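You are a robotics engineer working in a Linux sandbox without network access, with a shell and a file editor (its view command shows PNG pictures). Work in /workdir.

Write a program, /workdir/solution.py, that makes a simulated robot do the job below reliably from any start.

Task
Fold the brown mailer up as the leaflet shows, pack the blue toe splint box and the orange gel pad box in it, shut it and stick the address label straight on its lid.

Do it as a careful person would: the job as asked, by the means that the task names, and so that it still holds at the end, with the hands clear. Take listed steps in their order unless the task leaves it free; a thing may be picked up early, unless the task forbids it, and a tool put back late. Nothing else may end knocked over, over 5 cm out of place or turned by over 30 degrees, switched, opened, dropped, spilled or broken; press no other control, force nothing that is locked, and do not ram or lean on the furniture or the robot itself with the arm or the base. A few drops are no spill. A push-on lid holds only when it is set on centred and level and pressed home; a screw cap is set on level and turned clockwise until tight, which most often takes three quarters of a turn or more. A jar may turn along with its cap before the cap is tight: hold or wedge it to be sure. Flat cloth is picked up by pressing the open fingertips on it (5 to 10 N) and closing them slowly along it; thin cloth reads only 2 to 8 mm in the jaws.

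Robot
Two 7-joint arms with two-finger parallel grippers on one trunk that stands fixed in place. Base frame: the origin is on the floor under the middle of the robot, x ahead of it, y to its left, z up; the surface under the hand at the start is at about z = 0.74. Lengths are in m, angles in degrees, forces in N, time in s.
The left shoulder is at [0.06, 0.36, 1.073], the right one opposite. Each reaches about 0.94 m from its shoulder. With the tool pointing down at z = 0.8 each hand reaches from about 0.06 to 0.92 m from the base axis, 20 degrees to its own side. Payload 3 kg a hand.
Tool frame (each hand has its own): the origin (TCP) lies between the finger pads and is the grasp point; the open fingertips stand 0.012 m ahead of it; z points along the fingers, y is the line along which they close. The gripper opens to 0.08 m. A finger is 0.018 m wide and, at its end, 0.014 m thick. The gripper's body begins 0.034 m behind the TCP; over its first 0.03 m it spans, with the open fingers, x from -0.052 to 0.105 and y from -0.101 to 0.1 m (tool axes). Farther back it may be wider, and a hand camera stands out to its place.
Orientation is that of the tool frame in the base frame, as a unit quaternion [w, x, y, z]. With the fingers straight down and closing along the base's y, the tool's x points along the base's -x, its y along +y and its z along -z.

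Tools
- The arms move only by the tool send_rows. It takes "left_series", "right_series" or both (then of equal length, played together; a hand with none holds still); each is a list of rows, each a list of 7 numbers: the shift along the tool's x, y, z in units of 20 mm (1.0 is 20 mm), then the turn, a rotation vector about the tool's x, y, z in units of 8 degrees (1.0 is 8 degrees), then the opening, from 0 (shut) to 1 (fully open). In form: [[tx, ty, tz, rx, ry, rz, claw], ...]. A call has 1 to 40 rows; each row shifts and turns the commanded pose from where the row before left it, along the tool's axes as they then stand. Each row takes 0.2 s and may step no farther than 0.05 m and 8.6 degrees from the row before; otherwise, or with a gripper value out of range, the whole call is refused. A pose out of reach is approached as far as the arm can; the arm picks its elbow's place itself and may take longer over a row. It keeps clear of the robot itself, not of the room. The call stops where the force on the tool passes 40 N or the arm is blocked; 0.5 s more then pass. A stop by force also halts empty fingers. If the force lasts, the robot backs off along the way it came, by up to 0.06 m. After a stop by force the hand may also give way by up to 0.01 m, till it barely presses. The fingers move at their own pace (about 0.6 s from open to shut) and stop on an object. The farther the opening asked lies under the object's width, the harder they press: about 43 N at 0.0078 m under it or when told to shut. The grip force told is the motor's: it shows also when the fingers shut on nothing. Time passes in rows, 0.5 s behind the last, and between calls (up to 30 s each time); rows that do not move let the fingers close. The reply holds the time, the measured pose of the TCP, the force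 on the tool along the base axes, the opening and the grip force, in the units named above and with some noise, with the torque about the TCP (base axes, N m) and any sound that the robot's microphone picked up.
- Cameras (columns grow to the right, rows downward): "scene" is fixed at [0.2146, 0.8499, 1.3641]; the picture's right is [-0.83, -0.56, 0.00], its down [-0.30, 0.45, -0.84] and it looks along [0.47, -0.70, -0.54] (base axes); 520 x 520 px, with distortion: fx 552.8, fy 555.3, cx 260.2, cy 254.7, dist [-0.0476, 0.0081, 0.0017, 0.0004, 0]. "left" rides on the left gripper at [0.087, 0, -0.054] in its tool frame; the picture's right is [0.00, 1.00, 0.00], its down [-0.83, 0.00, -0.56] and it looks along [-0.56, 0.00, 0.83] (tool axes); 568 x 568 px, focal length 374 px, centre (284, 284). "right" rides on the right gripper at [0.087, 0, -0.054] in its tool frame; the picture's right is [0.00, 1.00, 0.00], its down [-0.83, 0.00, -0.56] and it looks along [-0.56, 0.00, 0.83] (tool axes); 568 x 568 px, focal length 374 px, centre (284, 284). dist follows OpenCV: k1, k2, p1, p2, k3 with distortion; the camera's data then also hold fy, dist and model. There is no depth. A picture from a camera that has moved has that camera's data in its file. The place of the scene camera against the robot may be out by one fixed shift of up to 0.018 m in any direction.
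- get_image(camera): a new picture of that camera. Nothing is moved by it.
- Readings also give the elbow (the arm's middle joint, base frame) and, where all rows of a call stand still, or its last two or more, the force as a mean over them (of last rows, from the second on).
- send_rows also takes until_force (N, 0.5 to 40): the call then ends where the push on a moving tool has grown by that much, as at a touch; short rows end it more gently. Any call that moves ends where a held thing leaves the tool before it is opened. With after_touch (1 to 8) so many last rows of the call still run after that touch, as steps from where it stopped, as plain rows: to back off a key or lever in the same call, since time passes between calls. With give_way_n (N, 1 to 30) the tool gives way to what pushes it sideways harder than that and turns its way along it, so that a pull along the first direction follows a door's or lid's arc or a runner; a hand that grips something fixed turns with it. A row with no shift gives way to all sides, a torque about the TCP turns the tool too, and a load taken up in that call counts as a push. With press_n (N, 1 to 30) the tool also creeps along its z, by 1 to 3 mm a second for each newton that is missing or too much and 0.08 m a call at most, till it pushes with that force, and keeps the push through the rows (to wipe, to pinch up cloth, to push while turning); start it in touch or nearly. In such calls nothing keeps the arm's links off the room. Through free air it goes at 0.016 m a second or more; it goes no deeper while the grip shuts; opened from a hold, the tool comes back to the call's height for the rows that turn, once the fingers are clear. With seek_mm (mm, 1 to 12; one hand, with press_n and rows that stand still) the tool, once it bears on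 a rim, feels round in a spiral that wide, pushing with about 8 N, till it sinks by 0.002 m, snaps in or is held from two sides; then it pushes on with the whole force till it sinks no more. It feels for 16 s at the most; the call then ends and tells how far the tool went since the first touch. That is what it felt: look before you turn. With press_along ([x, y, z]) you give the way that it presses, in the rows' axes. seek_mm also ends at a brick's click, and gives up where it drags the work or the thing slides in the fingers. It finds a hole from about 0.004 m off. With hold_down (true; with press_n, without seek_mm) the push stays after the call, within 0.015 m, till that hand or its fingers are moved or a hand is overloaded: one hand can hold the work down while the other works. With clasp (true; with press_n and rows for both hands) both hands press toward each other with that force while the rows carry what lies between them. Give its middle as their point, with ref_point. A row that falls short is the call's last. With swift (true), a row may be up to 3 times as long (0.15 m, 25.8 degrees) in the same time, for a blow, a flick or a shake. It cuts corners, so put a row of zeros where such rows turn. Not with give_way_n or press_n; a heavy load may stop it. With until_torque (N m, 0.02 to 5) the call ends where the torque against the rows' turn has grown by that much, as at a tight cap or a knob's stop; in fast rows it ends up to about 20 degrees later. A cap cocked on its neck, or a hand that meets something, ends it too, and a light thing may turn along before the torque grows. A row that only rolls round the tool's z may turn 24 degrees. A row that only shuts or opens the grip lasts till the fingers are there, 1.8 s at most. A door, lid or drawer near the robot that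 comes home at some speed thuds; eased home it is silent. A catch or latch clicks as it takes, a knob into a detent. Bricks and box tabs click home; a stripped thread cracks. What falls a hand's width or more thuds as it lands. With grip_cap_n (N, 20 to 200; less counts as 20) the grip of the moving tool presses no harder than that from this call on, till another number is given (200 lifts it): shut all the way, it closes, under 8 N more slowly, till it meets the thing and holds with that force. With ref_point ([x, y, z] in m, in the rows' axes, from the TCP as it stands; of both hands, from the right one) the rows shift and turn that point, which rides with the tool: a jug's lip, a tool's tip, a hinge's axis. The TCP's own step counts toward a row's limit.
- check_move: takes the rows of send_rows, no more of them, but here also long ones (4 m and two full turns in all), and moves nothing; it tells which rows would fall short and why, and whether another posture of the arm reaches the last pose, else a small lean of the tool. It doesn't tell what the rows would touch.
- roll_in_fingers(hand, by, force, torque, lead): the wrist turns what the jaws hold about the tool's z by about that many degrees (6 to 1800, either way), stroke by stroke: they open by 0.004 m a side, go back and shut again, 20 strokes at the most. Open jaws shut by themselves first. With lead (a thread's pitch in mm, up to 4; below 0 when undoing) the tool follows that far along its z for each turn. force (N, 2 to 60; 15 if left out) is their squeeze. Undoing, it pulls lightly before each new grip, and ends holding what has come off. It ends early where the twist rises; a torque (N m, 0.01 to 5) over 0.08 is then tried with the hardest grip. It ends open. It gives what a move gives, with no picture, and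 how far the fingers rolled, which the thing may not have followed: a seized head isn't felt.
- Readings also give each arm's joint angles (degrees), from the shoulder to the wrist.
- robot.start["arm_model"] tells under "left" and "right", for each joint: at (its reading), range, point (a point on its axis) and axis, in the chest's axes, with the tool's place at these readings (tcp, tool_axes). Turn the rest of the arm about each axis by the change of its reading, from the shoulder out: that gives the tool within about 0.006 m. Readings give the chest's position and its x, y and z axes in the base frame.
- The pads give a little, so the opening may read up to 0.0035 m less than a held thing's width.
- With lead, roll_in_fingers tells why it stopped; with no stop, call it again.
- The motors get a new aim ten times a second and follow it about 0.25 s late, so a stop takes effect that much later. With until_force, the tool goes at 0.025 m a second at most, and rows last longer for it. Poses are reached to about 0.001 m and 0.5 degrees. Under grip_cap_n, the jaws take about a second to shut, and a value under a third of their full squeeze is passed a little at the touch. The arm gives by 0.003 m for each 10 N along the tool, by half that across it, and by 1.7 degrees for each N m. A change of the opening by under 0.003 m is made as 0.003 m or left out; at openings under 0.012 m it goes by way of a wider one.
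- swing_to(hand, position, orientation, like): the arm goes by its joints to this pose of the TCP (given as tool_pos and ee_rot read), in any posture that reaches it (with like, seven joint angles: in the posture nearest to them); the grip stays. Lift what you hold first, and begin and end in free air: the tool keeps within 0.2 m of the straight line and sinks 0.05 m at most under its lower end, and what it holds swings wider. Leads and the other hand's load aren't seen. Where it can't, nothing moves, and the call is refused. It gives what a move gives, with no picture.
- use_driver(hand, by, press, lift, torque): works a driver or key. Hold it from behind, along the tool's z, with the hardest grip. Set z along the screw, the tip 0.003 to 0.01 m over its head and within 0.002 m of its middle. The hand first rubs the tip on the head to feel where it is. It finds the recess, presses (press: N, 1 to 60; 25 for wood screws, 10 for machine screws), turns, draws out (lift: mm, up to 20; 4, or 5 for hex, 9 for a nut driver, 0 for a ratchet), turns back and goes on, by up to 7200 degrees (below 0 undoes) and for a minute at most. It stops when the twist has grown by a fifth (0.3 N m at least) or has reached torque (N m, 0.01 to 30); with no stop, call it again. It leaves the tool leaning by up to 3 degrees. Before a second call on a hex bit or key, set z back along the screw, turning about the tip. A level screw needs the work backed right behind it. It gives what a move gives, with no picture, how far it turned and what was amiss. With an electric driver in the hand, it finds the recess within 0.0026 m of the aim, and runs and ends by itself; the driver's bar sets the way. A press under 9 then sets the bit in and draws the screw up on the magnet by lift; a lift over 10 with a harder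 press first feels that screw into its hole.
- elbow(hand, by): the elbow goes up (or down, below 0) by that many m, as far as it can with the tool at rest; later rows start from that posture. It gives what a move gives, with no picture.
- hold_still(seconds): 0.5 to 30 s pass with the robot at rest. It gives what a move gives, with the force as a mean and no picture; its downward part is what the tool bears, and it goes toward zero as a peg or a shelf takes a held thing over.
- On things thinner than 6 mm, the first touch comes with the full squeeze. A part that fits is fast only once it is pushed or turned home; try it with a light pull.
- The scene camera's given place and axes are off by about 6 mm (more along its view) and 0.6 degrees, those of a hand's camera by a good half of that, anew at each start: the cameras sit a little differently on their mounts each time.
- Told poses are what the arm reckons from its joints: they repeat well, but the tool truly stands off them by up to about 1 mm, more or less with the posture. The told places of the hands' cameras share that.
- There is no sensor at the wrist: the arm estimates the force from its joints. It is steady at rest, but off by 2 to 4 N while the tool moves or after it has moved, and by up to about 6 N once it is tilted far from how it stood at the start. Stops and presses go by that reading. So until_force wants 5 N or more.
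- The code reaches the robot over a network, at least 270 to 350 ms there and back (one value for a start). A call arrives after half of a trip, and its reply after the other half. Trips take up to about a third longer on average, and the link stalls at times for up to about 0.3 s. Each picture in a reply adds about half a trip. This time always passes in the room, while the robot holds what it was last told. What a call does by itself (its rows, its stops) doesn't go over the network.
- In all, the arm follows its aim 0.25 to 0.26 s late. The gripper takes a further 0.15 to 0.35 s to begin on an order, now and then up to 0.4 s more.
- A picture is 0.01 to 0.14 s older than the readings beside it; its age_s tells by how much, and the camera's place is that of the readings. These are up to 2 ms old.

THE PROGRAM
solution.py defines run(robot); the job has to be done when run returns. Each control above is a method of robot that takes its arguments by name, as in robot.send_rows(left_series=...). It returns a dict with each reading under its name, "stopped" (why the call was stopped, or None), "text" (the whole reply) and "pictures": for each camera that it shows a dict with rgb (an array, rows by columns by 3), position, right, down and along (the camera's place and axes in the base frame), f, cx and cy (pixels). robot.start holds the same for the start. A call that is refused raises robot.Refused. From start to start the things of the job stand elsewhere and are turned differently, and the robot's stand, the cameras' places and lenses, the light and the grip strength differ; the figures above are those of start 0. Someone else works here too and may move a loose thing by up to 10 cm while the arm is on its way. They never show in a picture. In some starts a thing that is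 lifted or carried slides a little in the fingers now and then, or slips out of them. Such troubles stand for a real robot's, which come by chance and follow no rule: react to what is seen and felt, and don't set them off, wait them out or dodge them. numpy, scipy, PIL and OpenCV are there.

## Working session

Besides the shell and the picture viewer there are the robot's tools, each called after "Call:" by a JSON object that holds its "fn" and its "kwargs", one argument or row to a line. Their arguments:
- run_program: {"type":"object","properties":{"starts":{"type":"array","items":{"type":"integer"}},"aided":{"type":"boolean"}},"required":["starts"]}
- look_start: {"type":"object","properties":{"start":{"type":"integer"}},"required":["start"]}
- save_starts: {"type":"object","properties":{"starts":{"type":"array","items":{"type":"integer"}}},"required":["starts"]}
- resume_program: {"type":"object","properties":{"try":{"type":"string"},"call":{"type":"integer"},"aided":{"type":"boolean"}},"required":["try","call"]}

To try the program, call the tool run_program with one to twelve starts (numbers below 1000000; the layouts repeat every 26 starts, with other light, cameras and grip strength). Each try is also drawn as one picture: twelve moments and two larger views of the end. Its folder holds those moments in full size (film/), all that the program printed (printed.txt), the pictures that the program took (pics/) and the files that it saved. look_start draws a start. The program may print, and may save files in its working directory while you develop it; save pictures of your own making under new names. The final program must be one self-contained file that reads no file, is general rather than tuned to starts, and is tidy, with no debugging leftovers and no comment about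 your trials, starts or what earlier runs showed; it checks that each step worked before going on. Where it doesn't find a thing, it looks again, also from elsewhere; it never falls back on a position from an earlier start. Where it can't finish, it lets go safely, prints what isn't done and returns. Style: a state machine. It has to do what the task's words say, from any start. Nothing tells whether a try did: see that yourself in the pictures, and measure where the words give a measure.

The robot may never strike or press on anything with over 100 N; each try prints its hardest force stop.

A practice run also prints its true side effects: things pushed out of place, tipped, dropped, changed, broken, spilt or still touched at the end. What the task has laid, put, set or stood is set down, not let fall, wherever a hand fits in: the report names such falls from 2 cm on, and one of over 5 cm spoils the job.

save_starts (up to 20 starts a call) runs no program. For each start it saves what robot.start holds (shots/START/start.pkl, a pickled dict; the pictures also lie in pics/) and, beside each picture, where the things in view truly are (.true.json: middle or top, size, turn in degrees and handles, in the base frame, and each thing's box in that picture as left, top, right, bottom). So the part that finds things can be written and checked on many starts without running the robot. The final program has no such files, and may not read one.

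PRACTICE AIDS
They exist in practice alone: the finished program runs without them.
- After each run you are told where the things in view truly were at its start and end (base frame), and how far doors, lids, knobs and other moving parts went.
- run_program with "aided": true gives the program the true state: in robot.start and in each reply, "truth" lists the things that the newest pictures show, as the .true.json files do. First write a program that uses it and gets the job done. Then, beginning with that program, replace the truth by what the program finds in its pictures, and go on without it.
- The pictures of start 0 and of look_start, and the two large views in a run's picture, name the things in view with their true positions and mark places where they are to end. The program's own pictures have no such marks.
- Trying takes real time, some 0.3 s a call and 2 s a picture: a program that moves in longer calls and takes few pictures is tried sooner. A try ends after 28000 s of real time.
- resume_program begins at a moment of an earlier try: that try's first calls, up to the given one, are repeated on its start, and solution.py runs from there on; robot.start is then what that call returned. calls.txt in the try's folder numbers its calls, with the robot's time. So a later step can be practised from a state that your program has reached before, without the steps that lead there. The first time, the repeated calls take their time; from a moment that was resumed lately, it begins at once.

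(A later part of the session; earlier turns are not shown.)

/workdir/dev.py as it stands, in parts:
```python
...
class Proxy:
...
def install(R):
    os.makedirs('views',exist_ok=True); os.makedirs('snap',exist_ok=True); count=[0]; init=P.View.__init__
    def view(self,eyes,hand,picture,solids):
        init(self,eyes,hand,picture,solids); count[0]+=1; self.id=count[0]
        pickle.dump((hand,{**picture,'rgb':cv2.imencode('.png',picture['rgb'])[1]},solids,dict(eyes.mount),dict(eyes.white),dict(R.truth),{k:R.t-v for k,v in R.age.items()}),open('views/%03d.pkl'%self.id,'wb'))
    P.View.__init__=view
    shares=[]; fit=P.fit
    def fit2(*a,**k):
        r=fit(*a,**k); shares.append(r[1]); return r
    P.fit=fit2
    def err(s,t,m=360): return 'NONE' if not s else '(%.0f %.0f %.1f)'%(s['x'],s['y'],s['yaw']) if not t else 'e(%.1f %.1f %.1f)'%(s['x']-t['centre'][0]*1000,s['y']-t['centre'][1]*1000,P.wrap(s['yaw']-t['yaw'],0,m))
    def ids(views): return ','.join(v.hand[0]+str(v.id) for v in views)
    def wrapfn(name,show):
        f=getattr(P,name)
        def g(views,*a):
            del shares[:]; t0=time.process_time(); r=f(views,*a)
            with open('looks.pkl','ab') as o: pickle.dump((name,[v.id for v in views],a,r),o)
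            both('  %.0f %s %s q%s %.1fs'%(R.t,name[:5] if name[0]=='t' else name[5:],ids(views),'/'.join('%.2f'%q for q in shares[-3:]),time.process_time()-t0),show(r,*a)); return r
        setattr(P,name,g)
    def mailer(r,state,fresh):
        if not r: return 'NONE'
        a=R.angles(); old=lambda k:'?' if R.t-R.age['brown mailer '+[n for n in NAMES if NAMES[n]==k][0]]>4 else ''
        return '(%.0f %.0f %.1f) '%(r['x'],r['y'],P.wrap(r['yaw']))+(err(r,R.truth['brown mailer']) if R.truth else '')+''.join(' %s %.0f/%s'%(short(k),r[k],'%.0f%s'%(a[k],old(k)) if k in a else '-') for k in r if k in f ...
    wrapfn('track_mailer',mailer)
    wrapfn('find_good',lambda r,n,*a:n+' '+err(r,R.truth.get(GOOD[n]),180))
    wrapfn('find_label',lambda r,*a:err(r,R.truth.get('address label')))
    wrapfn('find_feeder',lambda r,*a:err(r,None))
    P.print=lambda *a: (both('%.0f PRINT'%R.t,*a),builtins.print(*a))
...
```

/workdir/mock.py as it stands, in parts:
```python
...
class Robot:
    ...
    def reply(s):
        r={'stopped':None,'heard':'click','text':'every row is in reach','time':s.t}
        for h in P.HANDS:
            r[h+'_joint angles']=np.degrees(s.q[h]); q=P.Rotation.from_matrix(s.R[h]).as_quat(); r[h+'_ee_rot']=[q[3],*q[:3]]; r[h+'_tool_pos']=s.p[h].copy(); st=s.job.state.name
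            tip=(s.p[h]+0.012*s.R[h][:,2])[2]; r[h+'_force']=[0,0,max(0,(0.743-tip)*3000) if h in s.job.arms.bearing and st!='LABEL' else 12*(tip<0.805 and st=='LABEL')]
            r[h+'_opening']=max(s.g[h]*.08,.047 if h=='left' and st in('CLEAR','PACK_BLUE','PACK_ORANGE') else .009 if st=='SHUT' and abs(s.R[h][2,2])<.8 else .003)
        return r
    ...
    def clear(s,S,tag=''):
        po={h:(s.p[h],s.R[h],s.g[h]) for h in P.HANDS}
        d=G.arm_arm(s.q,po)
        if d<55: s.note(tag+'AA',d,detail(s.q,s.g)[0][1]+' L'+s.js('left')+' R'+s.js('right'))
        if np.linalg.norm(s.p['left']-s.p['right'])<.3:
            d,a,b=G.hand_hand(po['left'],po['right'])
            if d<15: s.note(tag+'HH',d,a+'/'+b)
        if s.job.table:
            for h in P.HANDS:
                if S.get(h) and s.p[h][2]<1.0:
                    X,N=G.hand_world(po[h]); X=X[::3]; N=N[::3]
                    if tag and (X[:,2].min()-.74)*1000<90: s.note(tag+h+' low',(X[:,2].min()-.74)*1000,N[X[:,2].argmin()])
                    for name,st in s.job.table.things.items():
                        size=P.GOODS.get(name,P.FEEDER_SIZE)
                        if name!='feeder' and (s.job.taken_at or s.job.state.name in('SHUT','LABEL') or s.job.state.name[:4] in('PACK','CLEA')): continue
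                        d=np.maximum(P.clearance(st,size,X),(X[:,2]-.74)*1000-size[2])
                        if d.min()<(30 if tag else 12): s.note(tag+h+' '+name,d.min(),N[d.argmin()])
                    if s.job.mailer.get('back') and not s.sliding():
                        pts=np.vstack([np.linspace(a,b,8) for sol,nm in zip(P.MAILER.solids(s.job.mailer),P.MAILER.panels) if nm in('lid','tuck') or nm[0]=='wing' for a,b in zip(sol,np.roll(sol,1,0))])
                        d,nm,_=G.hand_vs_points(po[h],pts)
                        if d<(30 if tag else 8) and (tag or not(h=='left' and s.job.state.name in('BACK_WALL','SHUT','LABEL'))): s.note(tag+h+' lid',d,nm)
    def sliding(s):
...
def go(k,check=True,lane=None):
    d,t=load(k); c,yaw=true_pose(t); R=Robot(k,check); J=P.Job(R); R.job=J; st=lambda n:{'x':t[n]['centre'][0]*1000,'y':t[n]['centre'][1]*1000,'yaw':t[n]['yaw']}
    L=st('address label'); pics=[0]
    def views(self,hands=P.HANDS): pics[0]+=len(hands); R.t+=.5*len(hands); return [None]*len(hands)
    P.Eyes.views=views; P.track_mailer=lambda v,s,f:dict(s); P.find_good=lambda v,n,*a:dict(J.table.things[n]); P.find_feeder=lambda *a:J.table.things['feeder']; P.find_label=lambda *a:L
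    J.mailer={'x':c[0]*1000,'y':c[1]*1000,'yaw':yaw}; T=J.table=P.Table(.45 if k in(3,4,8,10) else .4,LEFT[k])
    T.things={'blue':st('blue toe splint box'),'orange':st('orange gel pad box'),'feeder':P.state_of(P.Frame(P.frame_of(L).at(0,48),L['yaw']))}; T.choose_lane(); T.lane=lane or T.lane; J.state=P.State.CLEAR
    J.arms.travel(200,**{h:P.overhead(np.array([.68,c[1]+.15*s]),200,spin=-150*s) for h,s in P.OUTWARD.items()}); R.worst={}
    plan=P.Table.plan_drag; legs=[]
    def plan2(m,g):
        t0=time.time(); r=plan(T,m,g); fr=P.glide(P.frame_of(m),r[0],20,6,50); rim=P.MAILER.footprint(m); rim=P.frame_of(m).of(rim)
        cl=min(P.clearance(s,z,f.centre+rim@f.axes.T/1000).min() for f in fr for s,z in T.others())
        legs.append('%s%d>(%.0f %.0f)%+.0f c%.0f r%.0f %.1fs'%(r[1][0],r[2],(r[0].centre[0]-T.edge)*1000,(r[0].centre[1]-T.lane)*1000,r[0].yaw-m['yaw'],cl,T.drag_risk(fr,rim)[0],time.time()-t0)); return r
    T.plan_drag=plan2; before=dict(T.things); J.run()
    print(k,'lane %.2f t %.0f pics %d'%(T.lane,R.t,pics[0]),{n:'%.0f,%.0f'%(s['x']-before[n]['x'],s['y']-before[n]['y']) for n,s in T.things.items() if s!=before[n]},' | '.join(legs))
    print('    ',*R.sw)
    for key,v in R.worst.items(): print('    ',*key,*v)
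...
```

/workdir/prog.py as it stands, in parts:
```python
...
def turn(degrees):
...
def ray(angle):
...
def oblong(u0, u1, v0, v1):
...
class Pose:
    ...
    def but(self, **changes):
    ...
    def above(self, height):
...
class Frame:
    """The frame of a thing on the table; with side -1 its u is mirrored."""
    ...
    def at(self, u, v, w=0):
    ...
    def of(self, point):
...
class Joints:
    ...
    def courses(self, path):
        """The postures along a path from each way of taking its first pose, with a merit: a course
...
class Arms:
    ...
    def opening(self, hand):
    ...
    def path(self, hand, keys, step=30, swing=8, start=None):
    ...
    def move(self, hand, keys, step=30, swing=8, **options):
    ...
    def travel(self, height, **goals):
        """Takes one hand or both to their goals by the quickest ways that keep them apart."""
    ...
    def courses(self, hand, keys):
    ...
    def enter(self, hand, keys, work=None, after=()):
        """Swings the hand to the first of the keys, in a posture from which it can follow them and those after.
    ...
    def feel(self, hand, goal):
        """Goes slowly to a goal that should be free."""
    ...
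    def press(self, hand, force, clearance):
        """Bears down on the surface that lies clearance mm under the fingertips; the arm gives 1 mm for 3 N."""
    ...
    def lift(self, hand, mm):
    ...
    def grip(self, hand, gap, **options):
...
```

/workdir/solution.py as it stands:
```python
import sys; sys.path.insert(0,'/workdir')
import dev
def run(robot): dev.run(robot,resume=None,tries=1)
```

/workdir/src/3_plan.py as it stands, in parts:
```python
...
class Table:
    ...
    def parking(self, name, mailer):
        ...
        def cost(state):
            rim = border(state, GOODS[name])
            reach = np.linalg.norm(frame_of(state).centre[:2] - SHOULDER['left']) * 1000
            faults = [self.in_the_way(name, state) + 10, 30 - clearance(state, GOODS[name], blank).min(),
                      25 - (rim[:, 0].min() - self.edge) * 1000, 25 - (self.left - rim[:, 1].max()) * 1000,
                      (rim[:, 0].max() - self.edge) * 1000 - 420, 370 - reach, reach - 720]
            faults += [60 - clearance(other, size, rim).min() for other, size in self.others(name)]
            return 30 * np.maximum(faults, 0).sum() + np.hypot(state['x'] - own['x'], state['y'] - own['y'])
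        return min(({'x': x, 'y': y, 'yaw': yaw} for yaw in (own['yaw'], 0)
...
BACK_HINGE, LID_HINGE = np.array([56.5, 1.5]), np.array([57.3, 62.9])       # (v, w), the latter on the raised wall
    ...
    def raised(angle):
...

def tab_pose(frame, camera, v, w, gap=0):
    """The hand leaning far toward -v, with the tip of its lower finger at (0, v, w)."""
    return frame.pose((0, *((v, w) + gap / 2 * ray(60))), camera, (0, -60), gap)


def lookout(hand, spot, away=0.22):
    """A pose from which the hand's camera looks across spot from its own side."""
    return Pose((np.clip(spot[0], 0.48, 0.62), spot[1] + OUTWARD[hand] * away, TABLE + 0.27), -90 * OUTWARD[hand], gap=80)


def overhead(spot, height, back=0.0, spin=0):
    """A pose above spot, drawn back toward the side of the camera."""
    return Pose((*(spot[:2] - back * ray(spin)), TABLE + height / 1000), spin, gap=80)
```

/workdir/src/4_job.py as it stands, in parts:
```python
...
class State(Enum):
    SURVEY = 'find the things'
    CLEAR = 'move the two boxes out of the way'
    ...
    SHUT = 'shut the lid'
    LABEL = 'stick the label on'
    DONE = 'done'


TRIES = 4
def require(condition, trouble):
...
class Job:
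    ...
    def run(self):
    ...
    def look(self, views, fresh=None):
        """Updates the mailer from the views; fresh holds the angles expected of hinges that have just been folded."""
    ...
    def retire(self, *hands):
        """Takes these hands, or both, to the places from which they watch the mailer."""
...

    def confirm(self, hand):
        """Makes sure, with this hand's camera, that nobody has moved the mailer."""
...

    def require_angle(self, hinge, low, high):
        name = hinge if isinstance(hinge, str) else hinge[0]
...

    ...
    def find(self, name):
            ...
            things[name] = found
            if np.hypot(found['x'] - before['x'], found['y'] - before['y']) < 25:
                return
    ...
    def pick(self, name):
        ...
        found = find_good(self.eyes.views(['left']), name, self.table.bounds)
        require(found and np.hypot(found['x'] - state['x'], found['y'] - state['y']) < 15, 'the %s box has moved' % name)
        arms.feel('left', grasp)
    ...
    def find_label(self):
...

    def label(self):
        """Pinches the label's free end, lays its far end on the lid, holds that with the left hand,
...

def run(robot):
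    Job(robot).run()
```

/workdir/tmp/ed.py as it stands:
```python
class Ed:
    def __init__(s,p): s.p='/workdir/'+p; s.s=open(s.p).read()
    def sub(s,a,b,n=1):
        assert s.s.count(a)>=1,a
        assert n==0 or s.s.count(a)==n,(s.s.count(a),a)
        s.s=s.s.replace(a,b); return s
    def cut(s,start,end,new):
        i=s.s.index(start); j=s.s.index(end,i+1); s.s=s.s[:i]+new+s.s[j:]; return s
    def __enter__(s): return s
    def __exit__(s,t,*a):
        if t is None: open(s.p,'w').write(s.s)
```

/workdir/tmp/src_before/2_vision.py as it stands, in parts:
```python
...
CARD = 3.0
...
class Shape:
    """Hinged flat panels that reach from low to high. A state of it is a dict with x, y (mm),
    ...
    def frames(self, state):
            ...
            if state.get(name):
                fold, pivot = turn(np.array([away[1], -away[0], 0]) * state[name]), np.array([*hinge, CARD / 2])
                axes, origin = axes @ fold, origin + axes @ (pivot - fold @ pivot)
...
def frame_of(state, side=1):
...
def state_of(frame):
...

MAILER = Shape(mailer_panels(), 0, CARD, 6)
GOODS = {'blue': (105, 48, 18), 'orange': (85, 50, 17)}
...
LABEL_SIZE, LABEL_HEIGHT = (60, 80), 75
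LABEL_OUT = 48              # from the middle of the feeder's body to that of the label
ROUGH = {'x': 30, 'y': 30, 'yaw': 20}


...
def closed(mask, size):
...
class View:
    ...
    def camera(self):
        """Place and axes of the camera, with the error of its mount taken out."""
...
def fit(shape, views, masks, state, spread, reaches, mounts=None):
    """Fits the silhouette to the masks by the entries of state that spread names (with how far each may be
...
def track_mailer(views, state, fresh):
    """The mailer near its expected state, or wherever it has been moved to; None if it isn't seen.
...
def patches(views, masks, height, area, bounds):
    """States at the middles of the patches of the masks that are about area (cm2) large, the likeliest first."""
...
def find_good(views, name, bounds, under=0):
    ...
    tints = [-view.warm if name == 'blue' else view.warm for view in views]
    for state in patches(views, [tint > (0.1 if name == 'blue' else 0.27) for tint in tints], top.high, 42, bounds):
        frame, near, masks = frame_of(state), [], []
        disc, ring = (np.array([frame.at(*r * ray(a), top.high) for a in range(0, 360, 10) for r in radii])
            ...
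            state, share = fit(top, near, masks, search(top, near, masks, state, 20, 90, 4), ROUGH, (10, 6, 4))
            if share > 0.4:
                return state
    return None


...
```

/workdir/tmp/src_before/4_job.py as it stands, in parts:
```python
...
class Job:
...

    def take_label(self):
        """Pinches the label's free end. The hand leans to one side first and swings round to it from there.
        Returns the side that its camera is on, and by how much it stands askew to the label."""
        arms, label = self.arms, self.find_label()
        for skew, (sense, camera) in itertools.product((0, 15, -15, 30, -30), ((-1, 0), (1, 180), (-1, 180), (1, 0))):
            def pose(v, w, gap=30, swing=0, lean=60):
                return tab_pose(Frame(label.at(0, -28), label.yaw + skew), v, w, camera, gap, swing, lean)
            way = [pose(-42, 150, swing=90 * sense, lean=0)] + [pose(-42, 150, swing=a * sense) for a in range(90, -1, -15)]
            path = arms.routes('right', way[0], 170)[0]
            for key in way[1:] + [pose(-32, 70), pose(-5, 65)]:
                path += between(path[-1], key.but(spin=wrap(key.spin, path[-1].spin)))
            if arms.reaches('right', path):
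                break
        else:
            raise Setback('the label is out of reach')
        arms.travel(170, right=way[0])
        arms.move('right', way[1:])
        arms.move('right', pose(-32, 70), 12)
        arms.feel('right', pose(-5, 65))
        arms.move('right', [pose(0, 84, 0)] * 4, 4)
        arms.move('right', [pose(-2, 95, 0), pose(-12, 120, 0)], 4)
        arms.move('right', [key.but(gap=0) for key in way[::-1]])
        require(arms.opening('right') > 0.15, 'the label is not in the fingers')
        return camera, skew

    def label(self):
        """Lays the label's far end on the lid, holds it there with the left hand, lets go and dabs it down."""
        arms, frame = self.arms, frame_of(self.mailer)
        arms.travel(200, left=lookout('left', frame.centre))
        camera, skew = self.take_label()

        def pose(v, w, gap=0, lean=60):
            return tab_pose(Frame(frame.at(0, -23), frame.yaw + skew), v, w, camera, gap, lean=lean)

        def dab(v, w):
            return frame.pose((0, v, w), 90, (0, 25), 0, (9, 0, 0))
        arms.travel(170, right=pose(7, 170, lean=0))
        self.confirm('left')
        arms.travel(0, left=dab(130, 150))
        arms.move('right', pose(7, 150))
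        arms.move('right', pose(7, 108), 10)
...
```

```bash
cd /workdir && echo $PYTHONPATH; python3 tmp/g1.py
```

```text
old far 4.3/13.1 1.6 q0.49 | hover 3.4/6.5 1.6 q0.67 | r9 1.2/1.2 0.1 q0.88 | r10 1.8/1.8 0.2 q0.42 | r51 1.5/1.5 0.2 q0.41 | r55 5.8/5.8 0.5 q0.42 | r53 1.6/1.6 0.5 q0.95 | r57 1.4/1.4 0.4 q0.74
3d far 7.5/99.0 99.0 q0.32 | hover 3.7/7.7 2.3 q0.45 | r9 2.5/2.5 0.0 q0.80 | r10 4.4/4.4 0.3 q0.49 | r51 1.1/1.1 0.1 q0.49 | r55 2.1/2.1 0.5 q0.44 | r53 2.0/2.0 0.4 q0.88 | r57 1.5/1.5 0.4 q0.73
3d w far 7.6/99.0 99.0 q0.32 | hover 3.7/7.7 2.2 q0.45 | r9 2.5/2.5 0.1 q0.80 | r10 4.4/4.4 0.3 q0.49 | r51 2.3/2.3 0.5 q0.49 | r55 1.1/1.1 0.3 q0.50 | r53 2.0/2.0 0.4 q0.89 | r57 1.6/1.6 0.4 q0.71
```

```bash
cd /workdir && python3 - <<'E'
import sys; sys.path.insert(0,'tmp')
from ed import Ed
with Ed('src/2_vision.py') as e:
    e.sub("fold, pivot = turn(np.array([away[1], -away[0], 0]) * state[name]), np.array([*hinge, CARD / 2])",
          "fold = turn(np.array([away[1], -away[0], 0]) * state[name])\n                pivot = np.array([*hinge, (self.low + self.high) / 2])")
    e.sub('''    for state in patches(views, [tint > (0.1 if name == 'blue' else 0.27) for tint in tints], top.high, 42, bounds):
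''','''    best, best_share = None, 0.25
    for state in patches(views, [tint > (0.1 if name == 'blue' else 0.27) for tint in tints], top.high, 42, bounds):
''')
    e.sub('''            if share > 0.4:
                return state
    return None
''','''            if share > best_share:
                best, best_share = state, share
    return best
''')
    e.s+='''

def label_over_lid(views, expected, height, droop):
    """The label, by its edges against the mailer. It is at height where it is pinched and droops from there."""
    shape = Shape({'droop': (None, (0, -LABEL_GRIP), (0, 1), oblong(-30, 30, -40, 40))}, height, height + 0.2, 4)
    masks = [closed((1 - view.brown) * np.clip((view.light - 0.6) / 0.3, 0, 1), 7) for view in views]
    spread = {'x': 6, 'y': 6, 'yaw': 10, 'droop': 15 if droop else 0.1}
    state, share = fit(shape, views, masks, {**state_of(expected), 'droop': droop}, spread, (28, 14, 6, 3))
    return state if share > 0.3 else None
'''
    e.sub("LABEL_OUT = 48              # from the middle of the feeder's body to that of the label\n","LABEL_OUT = 48              # from the middle of the feeder's body to that of the label\nLABEL_GRIP = 28             # from the middle of the label to where it is pinched\n")
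with Ed('src/3_plan.py') as e:
    e.cut("def tab_pose(","def lookout(",'''def tab_pose(frame, camera, v, w, gap=0):
    """The hand leaning far toward -v, with the tip of its lower finger at (0, v, w)."""
    return frame.pose((0, *((v, w) + gap / 2 * ray(60))), camera, (0, -60), gap)


def taking_paths(label, skew, camera):
    """Poses that get the fingers round the label's free end, askew to it by skew, and peel it off the feeder."""
    pose = partial(tab_pose, Frame(label.at(0, -LABEL_GRIP), label.yaw + skew), camera)
    return ([pose(-42, 170, 30), pose(-32, 70, 30), pose(-5, 65, 30)],
            [pose(0, 84), pose(-2, 95), pose(-12, 120), pose(-42, 190)])


def laying_paths(mailer, skew, camera, grip=(0, -LABEL_GRIP)):
    """Poses that bring the label, pinched at grip, over the lid, lay it down and slip the fingers off it."""
    pose = partial(tab_pose, Frame(mailer.at(grip[0], grip[1] + 5), mailer.yaw + skew), camera)
    return ([pose(7, 190), pose(7, 120)], [pose(7, 108), pose(7, 99), pose(3, 89), pose(-0.5, 79)],
            [pose(v, w, 24) for v, w in ((-0.5, 79), (-6, 79), (-12, 79), (-26, 79), (-51, 85), (-101, 150))])


def dab_pose(frame, v, w):
    return frame.pose((0, v, w), 90, (0, 25), 0, (9, 0, 0))


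''')
with Ed('src/4_job.py') as e:
    e.sub("    LABEL = 'stick the label on'\n","    LABEL = 'lay the label on the lid'\n    DAB = 'press the label down'\n")
    e.cut("    def confirm(self","    def require_angle(",'''    def has_moved(self, views):
        """Whether somebody has moved the mailer; if so, its new place is noted."""
        found = track_mailer(views, self.mailer, [])
        require(found, 'the mailer is not in sight')
        moved = apart(found, self.mailer) > 10 or abs(found['yaw'] - self.mailer['yaw']) > 4
        if moved:
            self.mailer = found
        return moved

    def confirm(self, hand):
        require(not self.has_moved(self.eyes.views([hand])), 'the mailer has moved')

''')
    e.sub("np.hypot(found['x'] - before['x'], found['y'] - before['y'])","apart(found, before)")
    e.sub("np.hypot(found['x'] - state['x'], found['y'] - state['y'])","apart(found, state)")
    e.cut("    def label(self):","def run(robot)",'''    def take_label(self):
        """Takes the label in the way that the arm can follow best. Returns the skew and the side of the camera."""
        arms, label = self.arms, self.find_label()

        def keys(grasp):
            return sum([*taking_paths(label, *grasp), *laying_paths(frame_of(self.mailer), *grasp)], [])

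        def merit(grasp):
            return max([own for own, _ in arms.courses('right', keys(grasp))], default=-np.inf) - abs(grasp[0]) / 5
        grasp = max(itertools.product((0, 15, -15, 30, -30), (0, 180)), key=merit)
        reach, peel = taking_paths(label, *grasp)
        arms.enter('right', keys(grasp))
        arms.move('right', reach[:2], 20)
        arms.feel('right', reach[2])
        arms.move('right', peel[:1] * 4 + peel[1:3], 4)
        arms.move('right', peel[3])
        require(arms.opening('right') > 0.15, 'the label is not in the fingers')
        return grasp

    def label(self):
        """Sees how the label sits in the fingers, lays its far end on the lid and holds that while they let go."""
        arms, (skew, camera) = self.arms, self.take_label()
        for _ in range(TRIES):
            frame = frame_of(self.mailer)
            hover, _, _ = laying_paths(frame, skew, camera)
            arms.move('right', hover)
            arms.enter('left', [lookout('left', frame.centre, 0.06), dab_pose(frame, 60, 90), dab_pose(frame, 30, 70)])
            views = self.eyes.views(['left'])
            if not self.has_moved(views):
                break
        held = Frame(hover[1].tip, frame.yaw)
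        seen = label_over_lid(views, Frame(held.at(0, LABEL_GRIP), frame.yaw), hover[1].height, -35)
        label = frame_of(seen) if seen else Frame(held.at(0, LABEL_GRIP), frame.yaw)
        _, lower, leave = laying_paths(frame, skew + frame.yaw - label.yaw, camera, label.of(held.centre))
        arms.move('right', [lower[0].raised(12), lower[0]], 12)
        arms.move('right', lower[1:], 3)
        arms.move('left', [dab_pose(frame, 90, 150), dab_pose(frame, 60, 90), dab_pose(frame, 30, 70)], 15)
        arms.press('left', 12, 6)
        arms.move('right', leave[:4], 3)
        arms.move('right', leave[4:])
        arms.lift('left', 15)
        return State.DAB

    def dab(self):
        arms, frame = self.arms, frame_of(self.mailer)
        arms.travel(70, left=dab_pose(frame, 32, 75))
        for v in range(32, -41, -12):
            arms.move('left', dab_pose(frame, v, 70), 10)
            arms.press('left', 12, 7)
            arms.lift('left', 14)
        self.retire('left')
        arms.move('right', arms.aim['right'].above(200).but(lean=(0, 0)))
        self.retire('right')
        views = self.eyes.views()
        self.look(views)
        frame = frame_of(self.mailer)
        label = label_over_lid(views, frame, LID_HINGE[1], 0)
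        require(label, 'the label is not seen on the lid')
        require(abs(label['yaw'] - frame.yaw) < 4 and apart(label, self.mailer) < 15, 'the label is not straight')
        return State.DONE


''')
with Ed('src/2_vision.py') as e:
    e.sub("MAILER = Shape(",'''def apart(a, b):
    return np.hypot(a['x'] - b['x'], a['y'] - b['y'])


MAILER = Shape(''')
with Ed('src/3_plan.py') as e:
    e.sub("np.hypot(state['x'] - own['x'], state['y'] - own['y'])","apart(state, own)")
with Ed('mock.py') as e:
    e.sub("P.find_label=lambda *a:L","P.find_label=lambda *a:L; P.label_over_lid=lambda v,f,*a:P.state_of(f)")
    e.sub("and st!='LABEL' else 12*(tip<0.805 and st=='LABEL')","and st not in('LABEL','DAB') else 12*(tip<0.805 and st in('LABEL','DAB'))")
    e.sub("in('SHUT','LABEL') or","in('SHUT','LABEL','DAB') or")
    e.sub("in('BACK_WALL','SHUT','LABEL')","in('BACK_WALL','SHUT','LABEL','DAB')")
with Ed('dev.py') as e:
    e.sub("    wrapfn('find_feeder'","    wrapfn('label_over_lid',lambda r,f,*a:'NONE' if not r else 'dev(%.1f %.1f %.1f) droop %.0f '%(*f.of(P.frame_of(r).centre)[:2],r['yaw']-f.yaw,r['droop'])+err(r,R.truth.get('address label')))\n    wrapfn('find_feeder'")
E
./mk.sh 9 7 | grep -v WIl | grep "lane\|LABEL\|DAB\|Err\|Could"; ./mk.sh 1 5 | grep -v WIl;  ./mk.sh 4 6 | grep -v WIl; python3 rs.py 076 LABEL tries=1
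```

```text
9 lane 0.10 t 933 pics 57 {'blue': '11,8'} l124>(51 52)+0 c55 r29 0.3s | l124>(155 0)+171 c68 r0 0.0s | l124>(155 0)+71 c83 r0 0.0s | l124>(32 0)-90 c83 r0 0.0s
     LABEL right lid 4 pad- 887
7 lane 0.11 t 943 pics 60 {'blue': '57,64', 'orange': '4,171'} r124>(93 -110)+0 c89 r173 0.3s | l124>(155 0)+98 c74 r0 0.0s | l124>(32 0)-90 c79 r0 0.0s
     LABEL right lid 4 pad+ 897
1 lane 0.10 t 903 pics 55 {} l-124>(85 108)+0 c101 r152 0.3s | l-124>(155 0)-107 c104 r0 0.0s | l124>(155 0)-7 c104 r0 0.0s | l124>(32 0)-90 c97 r0 0.0s
     WINGS AA 44 r.block/l6 L42,26,-8,115,5,40,-58 R3,-4,25,131,2,53,-63 40
     WINGS limit left 7 10,-5,8,167,68,27,-136 69
     FRONT_WALL left lid 6 cam 350
     LEFT_EARS HH 10 body/block 383
     RIGHT_EARS HH 10 block/body 456
     PACK_BLUE left lid 5 fing+ 685
     PACK_ORANGE left lid 6 fing+ 715
     SHUT AA 51 l.body/w L6,8,14,141,63,35,-34 R30,45,4,99,73,33,-120 780
     LABEL right lid 4 pad+ 858
5 lane 0.10 t 937 pics 60 {'blue': '-7,101', 'orange': '7,38'} l-124>(155 0)-144 c57 r0 0.0s | l124>(155 0)-44 c88 r0 0.0s | l124>(32 0)-90 c74 r0 0.0s
     WINGS limit left 7 10,-5,8,167,68,27,-136 98
     WINGS AA 51 r.wrist/l6 L17,26,8,145,-22,10,-44 R54,27,-4,131,55,32,-90 149
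     FRONT_WALL left lid 6 cam 380
     LEFT_EARS HH 10 body/block 413
     RIGHT_EARS HH 10 block/body 486
     PACK_BLUE left lid 5 fing+ 717
     PACK_ORANGE left lid 6 fing+ 749
     SHUT AA 51 l.body/w L6,8,14,141,63,35,-34 R30,45,4,99,73,33,-120 814
     LABEL right lid 4 pad- 891
4 lane 0.10 t 952 pics 61 {'blue': '-6,283', 'orange': '-12,141'} r124>(75 -103)+51 c61 r12 0.3s | l124>(155 0)+120 c87 r0 0.0s | l124>(155 0)+20 c87 r0 0.0s | l124>(32 0
     WINGS AA 51 r.wrist/l6 L10,30,12,137,-24,15,-46 R48,31,-3,124,49,35,-87 165
     FRONT_WALL left lid 6 cam 396
     LEFT_EARS HH 10 body/block 429
     RIGHT_EARS HH 10 block/body 502
     PACK_BLUE left lid 5 fing+ 734
     PACK_ORANGE left lid 6 fing+ 764
     SHUT AA 54 l.body/w L6,14,12,132,58,37,-31 R28,51,4,89,65,36,-114 829
     LABEL right lid 3 pad- 907
6 lane 0.10 t 917 pics 58 {'blue': '69,174', 'orange': '2,46'} l124>(155 0)-5 c55 r71 0.4s | l124>(32 0)-90 c88 r0 0.0s
     WINGS limit left 7 10,-5,8,167,68,27,-136 80
     WINGS AA 51 r.wrist/l6 L17,26,8,145,-22,10,-44 R54,27,-4,131,55,32,-90 130
     FRONT_WALL left lid 6 cam 361
     LEFT_EARS HH 10 body/block 394
     RIGHT_EARS HH 10 block/body 467
     PACK_BLUE left lid 5 fing+ 697
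     PACK_ORANGE left lid 6 fing+ 729
     SHUT AA 51 l.body/w L6,8,14,141,63,35,-34 R30,45,4,99,73,33,-120 794
     LABEL right lid 4 pad- 871
076_start9 call ['375', '912.3', 's', 'swing_to'] 912.3
```

```bash
cd /workdir && python3 rs.py - tries=3
```

```text
(no output)
```

Call:
{"fn": "run_program", "kwargs": {
  "starts": [0,1,3,4],
  "aided": true
}}

```text
start 0: the program ran to its end; ended at 664 s after 280 calls; force stops 1, the hardest at 41 N; side effects: none; picture: runs/077_start0/film.png
truly, at the start (base frame, m): brown mailer middle [0.694, 0.113, 0.741], turned 80.0 degrees; blue toe splint box middle [0.656, 0.538, 0.749], turned -137.0 degrees; brown mailer inside top [0.69, 0.114, 0.743], turned 80.0 degrees; orange gel pad box middle [0.532, 0.385, 0.748], turned 79.0 degrees; address label middle [0.759, -0.125, 0.815], turned -103.0 degrees; label feeder middle [0.801, -0.135, 0.777], turned -103.0 degrees; brown mailer left inner wall middle [0.661, -0.075, 0.741], turned to 0.0 degrees (shut 90.0, open 0.0); brown mailer left wall top middle [0.666, -0.042, 0.741], turned to 0.0 degrees (shut 90.0, open 0.0); brown mailer left outer wall middle [0.672, -0.009, 0.741], turned to -0.0 degrees (shut 90.0, open 0.0); brown mailer left front ear middle [0.758, -0.015, 0.741], turned to -0.0 degrees (shut 90.0, open 0.0); brown mailer left back ear middle [0.59, 0.015, 0.741], turned to 0.0 degrees (shut 90.0, open 0.0); brown mailer right lid wing middle [0.542, 0.247, 0.741], turned to 0.0 degrees (shut 90.0, open 0.0); brown mailer tuck flap middle [0.444, 0.158, 0.741], turned to -0.0 degrees (shut 90.0, open 0.0); brown mailer lid middle [0.524, 0.144, 0.741], turned to -0.0 degrees (shut 90.0, open 0.0); brown mailer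 left lid wing middle [0.505, 0.041, 0.741], turned to 0.0 degrees (shut 90.0, open 0.0); brown mailer right back ear middle [0.63, 0.242, 0.741], turned to 0.0 degrees (shut 90.0, open 0.0)
truly, at the end (base frame, m): brown mailer middle [0.443, 0.105, 0.778], turned -103.0 degrees; blue toe splint box middle [0.656, 0.538, 0.749], turned -137.0 degrees; orange gel pad box middle [0.477, 0.483, 0.748], turned 179.0 degrees; address label middle [0.759, -0.125, 0.815], turned -103.0 degrees; brown mailer left front ear middle [0.457, 0.195, 0.827], turned to 86.9 degrees (shut 90.0, open 0.0); brown mailer left inner wall middle [0.488, 0.29, 0.78], turned to -0.0 degrees (shut 90.0, open 0.0); brown mailer left wall top middle [0.48, 0.258, 0.78], turned to 0.0 degrees (shut 90.0, open 0.0); brown mailer left back ear middle [0.513, 0.185, 0.779], turned to 80.0 degrees (shut 90.0, open 0.0); brown mailer left lid wing middle [0.608, 0.151, 0.782], turned to 87.2 degrees (shut 90.0, open 0.0); brown mailer left outer wall middle [0.472, 0.225, 0.779], turned to 0.9 degrees (shut 90.0, open 0.0); brown mailer right wall top middle [0.445, -0.031, 0.817], turned to 37.7 degrees (shut 90.0, open 0.0); brown mailer right inner wall middle [0.459, -0.005, 0.826], turned to 72.9 degrees (shut 90.0, open 0.0); brown mailer front wall middle [0.416, 0.111, 0.84], turned to 80.5 degrees (shut 90.0, open 0.0); brown mailer right lid wing middle [0.57, -0.011, 0.781], turned to 87.3 degrees (shut 90.0, open 0.0); label feeder middle [0.801, -0.135, 0.777], turned -103.0 degrees; brown mailer lid middle [0.581, 0.072, 0.761], turned to -60.0 degrees (shut 90.0, open 0.0)
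truly, parts that move: brown mailer left inner wall turns from 90 (shut) to 0 (open) degrees: 0 at the start, 0 to 0 on the way, -0 at the end; brown mailer left wall top turns from 90 (shut) to 0 (open) degrees: 0 at the start, 0 to 0 on the way, 0 at the end; brown mailer left outer wall turns from 90 (shut) to 0 (open) degrees: -0 at the start, -0.4 to 0.9 on the way, 0.9 at the end; brown mailer left front ear turns from 90 (shut) to 0 (open) degrees: -0 at the start, -0 to 149.5 on the way, 86.9 at the end; brown mailer left back ear turns from 90 (shut) to 0 (open) degrees: 0 at the start, -39.2 to 140.6 on the way, 80 at the end; brown mailer right lid wing turns from 90 (shut) to 0 (open) degrees: 0 at the start, 0 to 150.1 on the way, 87.3 at the end; brown mailer tuck flap turns from 90 (shut) to 0 (open) degrees: -0 at the start, -0 to 162.6 on the way, 49.1 at the end; brown mailer lid turns from 90 (shut) to 0 (open) degrees: -0 at the start, -105.3 to 3.7 on the way, -60 at the end
Could not roll the right wall in: a hand was stopped: stopped in row 1 (right hand): the force on the tool passed its limit at 41 N (t.
Could not roll the right wall in: the mailer is not in sight.
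Could not roll the right wall in: the mailer is not in sight.
Not done: roll the right wall in; roll the left wall in; pack the toe splint box; pack the gel pad box; shut the lid; lay the label on the lid; press the label down.

start 1: the program ran to its end; ended at 667 s after 281 calls; force stops 2, the hardest at 51 N; side effects: none; picture: runs/077_start1/film.png
truly, at the start (base frame, m): brown mailer middle [0.643, 0.233, 0.741], turned -163.0 degrees; blue toe splint box middle [0.581, 0.517, 0.749], turned -83.0 degrees; brown mailer inside top [0.644, 0.229, 0.743], turned -163.0 degrees; orange gel pad box middle [0.679, 0.519, 0.748], turned -63.0 degrees; address label middle [0.515, -0.281, 0.815], turned -116.0 degrees; brown mailer right lid wing middle [0.594, 0.036, 0.741], turned to 0.0 degrees (shut 90.0, open 0.0); brown mailer right front ear middle [0.508, 0.281, 0.741], turned to -0.0 degrees (shut 90.0, open 0.0); brown mailer right back ear middle [0.559, 0.117, 0.741], turned to 0.0 degrees (shut 90.0, open 0.0); brown mailer front wall middle [0.618, 0.315, 0.741], turned to 0.0 degrees (shut 90.0, open 0.0); brown mailer lid middle [0.694, 0.068, 0.741], turned to -0.0 degrees (shut 90.0, open 0.0); brown mailer tuck flap middle [0.718, -0.01, 0.741], turned to -0.0 degrees (shut 90.0, open 0.0); brown mailer right wall top middle [0.492, 0.186, 0.741], turned to 0.0 degrees (shut 90.0, open 0.0); brown mailer right inner wall middle [0.461, 0.176, 0.741], turned to 0.0 degrees (shut 90.0, open 0.0); brown mailer right outer wall middle [0.525, 0.196, 0.741], turned to -0.0 degrees (shut 90.0, open 0.0); brown mailer back wall middle [0.669, 0.149, 0.741], turned to -0.0 degrees (shut 90.0, open 0.0); brown mailer left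 front ear middle [0.728, 0.348, 0.741], turned to -0.0 degrees (shut 90.0, open 0.0)
truly, at the end (base frame, m): brown mailer middle [0.482, 0.104, 0.741], turned -104.0 degrees; blue toe splint box middle [0.581, 0.517, 0.749], turned -83.0 degrees; brown mailer inside top [0.486, 0.103, 0.743], turned -104.0 degrees; orange gel pad box middle [0.679, 0.519, 0.748], turned -63.0 degrees; address label middle [0.515, -0.281, 0.815], turned -116.0 degrees; brown mailer right inner wall middle [0.457, 0.0, 0.815], turned to 37.3 degrees (shut 90.0, open 0.0); brown mailer right wall top middle [0.451, -0.023, 0.793], turned to 50.5 degrees (shut 90.0, open 0.0); brown mailer right lid wing middle [0.579, -0.005, 0.836], turned to 86.0 degrees (shut 90.0, open 0.0); brown mailer right front ear middle [0.424, 0.024, 0.775], turned to 86.2 degrees (shut 90.0, open 0.0); brown mailer left front ear middle [0.467, 0.201, 0.775], turned to 87.8 degrees (shut 90.0, open 0.0); brown mailer right back ear middle [0.499, 0.002, 0.776], turned to 78.4 degrees (shut 90.0, open 0.0); brown mailer right outer wall middle [0.456, -0.005, 0.766], turned to 51.6 degrees (shut 90.0, open 0.0); brown mailer front wall middle [0.422, 0.119, 0.771], turned to 79.4 degrees (shut 90.0, open 0.0); brown mailer left back ear middle [0.544, 0.187, 0.776], turned to 77.4 degrees (shut 90.0, open 0.0); brown mailer lid middle [0.604, 0.075, 0.814], turned to -60.9 degrees (shut 90.0, open 0.0); brown mailer left lid wing middle [0.618, 0.157, 0.836], turned to 86.7 degrees (shut 90.0, open 0.0)
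truly, parts that move: brown mailer right lid wing turns from 90 (shut) to 0 (open) degrees: 0 at the start, 0 to 148.5 on the way, 86 at the end; brown mailer right front ear turns from 90 (shut) to 0 (open) degrees: -0 at the start, -0 to 147.4 on the way, 86.2 at the end; brown mailer right back ear turns from 90 (shut) to 0 (open) degrees: 0 at the start, -38.3 to 135.3 on the way, 78.4 at the end; brown mailer front wall turns from 90 (shut) to 0 (open) degrees: 0 at the start, 0 to 133 on the way, 79.4 at the end; brown mailer lid turns from 90 (shut) to 0 (open) degrees: -0 at the start, -105.5 to 4 on the way, -60.9 at the end; brown mailer tuck flap turns from 90 (shut) to 0 (open) degrees: -0 at the start, -0 to 163.6 on the way, 49.6 at the end; brown mailer right wall top turns from 90 (shut) to 0 (open) degrees: 0 at the start, 0 to 75.1 on the way, 50.5 at the end; brown mailer right inner wall turns from 90 (shut) to 0 (open) degrees: 0 at the start, 0 to 123.2 on the way, 37.3 at the end
Could not roll the right wall in: a hand was stopped: stopped in row 1 (right hand): the force on the tool passed its limit at 43 N (t.
Could not roll the right wall in: the mailer has moved.
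Could not roll the right wall in: a hand was stopped: stopped in row 10 (right hand): the force on the tool passed its limit at 51 N (.
Not done: roll the right wall in; roll the left wall in; pack the toe splint box; pack the gel pad box; shut the lid; lay the label on the lid; press the label down.

start 3: the program ran to its end; ended at 693 s after 303 calls; force stops 2, the hardest at 45 N; side effects: none; picture: runs/077_start3/film.png
truly, at the start (base frame, m): brown mailer middle [0.599, -0.007, 0.741], turned -60.0 degrees; blue toe splint box middle [0.705, 0.279, 0.749], turned 32.0 degrees; brown mailer inside top [0.603, -0.005, 0.743], turned -60.0 degrees; orange gel pad box middle [0.504, 0.389, 0.748], turned -125.0 degrees; address label middle [0.747, -0.354, 0.815], turned -60.0 degrees; brown mailer left inner wall middle [0.504, 0.159, 0.741], turned to 0.0 degrees (shut 90.0, open 0.0); brown mailer left wall top middle [0.521, 0.13, 0.741], turned to 0.0 degrees (shut 90.0, open 0.0); brown mailer left outer wall middle [0.538, 0.101, 0.741], turned to -0.0 degrees (shut 90.0, open 0.0); brown mailer right wall top middle [0.678, -0.144, 0.741], turned to 0.0 degrees (shut 90.0, open 0.0); brown mailer right inner wall middle [0.694, -0.173, 0.741], turned to 0.0 degrees (shut 90.0, open 0.0); brown mailer left back ear middle [0.616, 0.135, 0.741], turned to 0.0 degrees (shut 90.0, open 0.0); brown mailer right outer wall middle [0.661, -0.114, 0.741], turned to -0.0 degrees (shut 90.0, open 0.0); brown mailer right front ear middle [0.582, -0.149, 0.741], turned to -0.0 degrees (shut 90.0, open 0.0); brown mailer right back ear middle [0.731, -0.064, 0.741], turned to 0.0 degrees (shut 90.0, open 0.0); brown mailer left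 front ear middle [0.468, 0.05, 0.741], turned to -0.0 degrees (shut 90.0, open 0.0); brown mailer left lid wing middle [0.698, 0.17, 0.741], turned to 0.0 degrees (shut 90.0, open 0.0)
truly, at the end (base frame, m): brown mailer middle [0.531, 0.1, 0.741], turned -104.0 degrees; blue toe splint box middle [0.762, 0.413, 0.749], turned 0.0 degrees; brown mailer inside top [0.535, 0.099, 0.743], turned -104.0 degrees; orange gel pad box middle [0.523, 0.492, 0.748], turned 0.0 degrees; address label middle [0.747, -0.354, 0.815], turned -60.0 degrees; brown mailer right inner wall middle [0.504, -0.009, 0.82], turned to 4.8 degrees (shut 90.0, open 0.0); brown mailer right wall top middle [0.5, -0.026, 0.792], turned to 67.5 degrees (shut 90.0, open 0.0); brown mailer right lid wing middle [0.628, -0.01, 0.836], turned to 86.3 degrees (shut 90.0, open 0.0); brown mailer right front ear middle [0.472, 0.02, 0.775], turned to 86.5 degrees (shut 90.0, open 0.0); brown mailer right back ear middle [0.547, -0.003, 0.776], turned to 76.0 degrees (shut 90.0, open 0.0); brown mailer left front ear middle [0.516, 0.198, 0.775], turned to 86.0 degrees (shut 90.0, open 0.0); brown mailer right outer wall middle [0.504, -0.01, 0.765], turned to 51.4 degrees (shut 90.0, open 0.0); brown mailer front wall middle [0.47, 0.115, 0.771], turned to 78.8 degrees (shut 90.0, open 0.0); brown mailer left back ear middle [0.593, 0.183, 0.776], turned to 75.0 degrees (shut 90.0, open 0.0); brown mailer lid middle [0.653, 0.07, 0.814], turned to -61.1 degrees (shut 90.0, open 0.0); brown mailer back wall middle [0.593, 0.084, 0.771], turned to 75.0 degrees (shut 90.0, open 0.0)
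truly, parts that move: brown mailer left inner wall turns from 90 (shut) to 0 (open) degrees: 0 at the start, 0 to 0.7 on the way, 0.7 at the end; brown mailer left wall top turns from 90 (shut) to 0 (open) degrees: 0 at the start, 0 to 0.9 on the way, 0.8 at the end; brown mailer left outer wall turns from 90 (shut) to 0 (open) degrees: -0 at the start, -0.3 to 0.8 on the way, 0 at the end; brown mailer right wall top turns from 90 (shut) to 0 (open) degrees: 0 at the start, 0 to 108.6 on the way, 67.5 at the end; brown mailer right inner wall turns from 90 (shut) to 0 (open) degrees: 0 at the start, -10.2 to 122.9 on the way, 4.8 at the end; brown mailer left back ear turns from 90 (shut) to 0 (open) degrees: 0 at the start, -41.2 to 130.1 on the way, 75 at the end; brown mailer right outer wall turns from 90 (shut) to 0 (open) degrees: -0 at the start, -0 to 90.5 on the way, 51.4 at the end; brown mailer right front ear turns from 90 (shut) to 0 (open) degrees: -0 at the start, -0 to 150.5 on the way, 86.5 at the end
Could not roll the right wall in: a hand was stopped: stopped in row 1 (right hand): the force on the tool passed its limit at 45 N (t.
Could not roll the right wall in: the mailer is not in sight.
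Could not roll the right wall in: a hand was stopped: stopped in row 10 (right hand): the force on the tool passed its limit at 43 N (.
Not done: roll the right wall in; roll the left wall in; pack the toe splint box; pack the gel pad box; shut the lid; lay the label on the lid; press the label down.

start 4: the program ran to its end; ended at 745 s after 312 calls; force stops 2, the hardest at 41 N; side effects: none; picture: runs/077_start4/film.png
truly, at the start (base frame, m): brown mailer middle [0.572, -0.092, 0.741], turned -81.0 degrees; blue toe splint box middle [0.551, 0.206, 0.749], turned -96.0 degrees; brown mailer inside top [0.576, -0.091, 0.743], turned -81.0 degrees; orange gel pad box middle [0.777, 0.248, 0.748], turned 157.0 degrees; address label middle [0.65, -0.421, 0.815], turned -107.0 degrees; brown mailer right front ear middle [0.506, -0.218, 0.741], turned to -0.0 degrees (shut 90.0, open 0.0); brown mailer left inner wall middle [0.543, 0.097, 0.741], turned to 0.0 degrees (shut 90.0, open 0.0); brown mailer right outer wall middle [0.592, -0.214, 0.741], turned to -0.0 degrees (shut 90.0, open 0.0); brown mailer right wall top middle [0.597, -0.248, 0.741], turned to 0.0 degrees (shut 90.0, open 0.0); brown mailer right inner wall middle [0.602, -0.281, 0.741], turned to 0.0 degrees (shut 90.0, open 0.0); brown mailer left wall top middle [0.548, 0.064, 0.741], turned to 0.0 degrees (shut 90.0, open 0.0); brown mailer front wall middle [0.487, -0.105, 0.741], turned to 0.0 degrees (shut 90.0, open 0.0); brown mailer left outer wall middle [0.553, 0.031, 0.741], turned to -0.0 degrees (shut 90.0, open 0.0); brown mailer left front ear middle [0.47, 0.009, 0.741], turned to -0.0 degrees (shut 90.0, open 0.0); brown mailer right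 back ear middle [0.675, -0.192, 0.741], turned to 0.0 degrees (shut 90.0, open 0.0); brown mailer left back ear middle [0.639, 0.035, 0.741], turned to 0.0 degrees (shut 90.0, open 0.0)
truly, at the end (base frame, m): brown mailer middle [0.471, 0.097, 0.776], turned -106.0 degrees; blue toe splint box middle [0.544, 0.483, 0.749], turned 0.0 degrees; brown mailer inside top [0.475, 0.095, 0.774], turned -106.0 degrees; orange gel pad box middle [0.767, 0.403, 0.748], turned 157.0 degrees; address label middle [0.65, -0.421, 0.815], turned -107.0 degrees; brown mailer left front ear middle [0.487, 0.187, 0.825], turned to 85.9 degrees (shut 90.0, open 0.0); brown mailer left inner wall middle [0.524, 0.28, 0.778], turned to 0.8 degrees (shut 90.0, open 0.0); brown mailer left wall top middle [0.514, 0.248, 0.777], turned to 1.0 degrees (shut 90.0, open 0.0); brown mailer left outer wall middle [0.505, 0.216, 0.776], turned to 0.7 degrees (shut 90.0, open 0.0); brown mailer left back ear middle [0.547, 0.175, 0.779], turned to 76.1 degrees (shut 90.0, open 0.0); brown mailer left lid wing middle [0.639, 0.134, 0.782], turned to 91.6 degrees (shut 90.0, open 0.0); brown mailer right wall top middle [0.466, -0.038, 0.816], turned to 37.8 degrees (shut 90.0, open 0.0); brown mailer right inner wall middle [0.481, -0.013, 0.826], turned to 72.5 degrees (shut 90.0, open 0.0); brown mailer front wall middle [0.441, 0.105, 0.837], turned to 79.4 degrees (shut 90.0, open 0.0); brown mailer right lid wing middle [0.595, -0.023, 0.782], turned to 90.9 degrees (shut 90.0, open 0.0); brown mailer right outer wall middle [0.455, -0.016, 0.794], turned to 51.8 degrees (shut 90.0, open 0.0)
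truly, parts that move: brown mailer right front ear turns from 90 (shut) to 0 (open) degrees: -0 at the start, -0 to 148.6 on the way, 86.4 at the end; brown mailer left inner wall turns from 90 (shut) to 0 (open) degrees: 0 at the start, 0 to 0.8 on the way, 0.8 at the end; brown mailer right outer wall turns from 90 (shut) to 0 (open) degrees: -0 at the start, -0 to 90.5 on the way, 51.8 at the end; brown mailer right wall top turns from 90 (shut) to 0 (open) degrees: 0 at the start, 0 to 69.6 on the way, 37.8 at the end; brown mailer right inner wall turns from 90 (shut) to 0 (open) degrees: 0 at the start, 0 to 122.2 on the way, 72.5 at the end; brown mailer left wall top turns from 90 (shut) to 0 (open) degrees: 0 at the start, 0 to 1 on the way, 1 at the end; brown mailer front wall turns from 90 (shut) to 0 (open) degrees: 0 at the start, 0 to 132.1 on the way, 79.4 at the end; brown mailer left outer wall turns from 90 (shut) to 0 (open) degrees: -0 at the start, -0.3 to 0.7 on the way, 0.7 at the end
Could not crease the wings of the lid: a hand was stopped: stopped in row 3 (right hand): the force on the tool passed its limit at 40 N (t.
Could not roll the right wall in: a hand was stopped: stopped in row 1 (right hand): the force on the tool passed its limit at 41 N (t.
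Could not roll the right wall in: the mailer is not in sight.
Could not roll the right wall in: the mailer is not in sight.
Not done: roll the right wall in; roll the left wall in; pack the toe splint box; pack the gel pad box; shut the lid; lay the label on the lid; press the label down.
```

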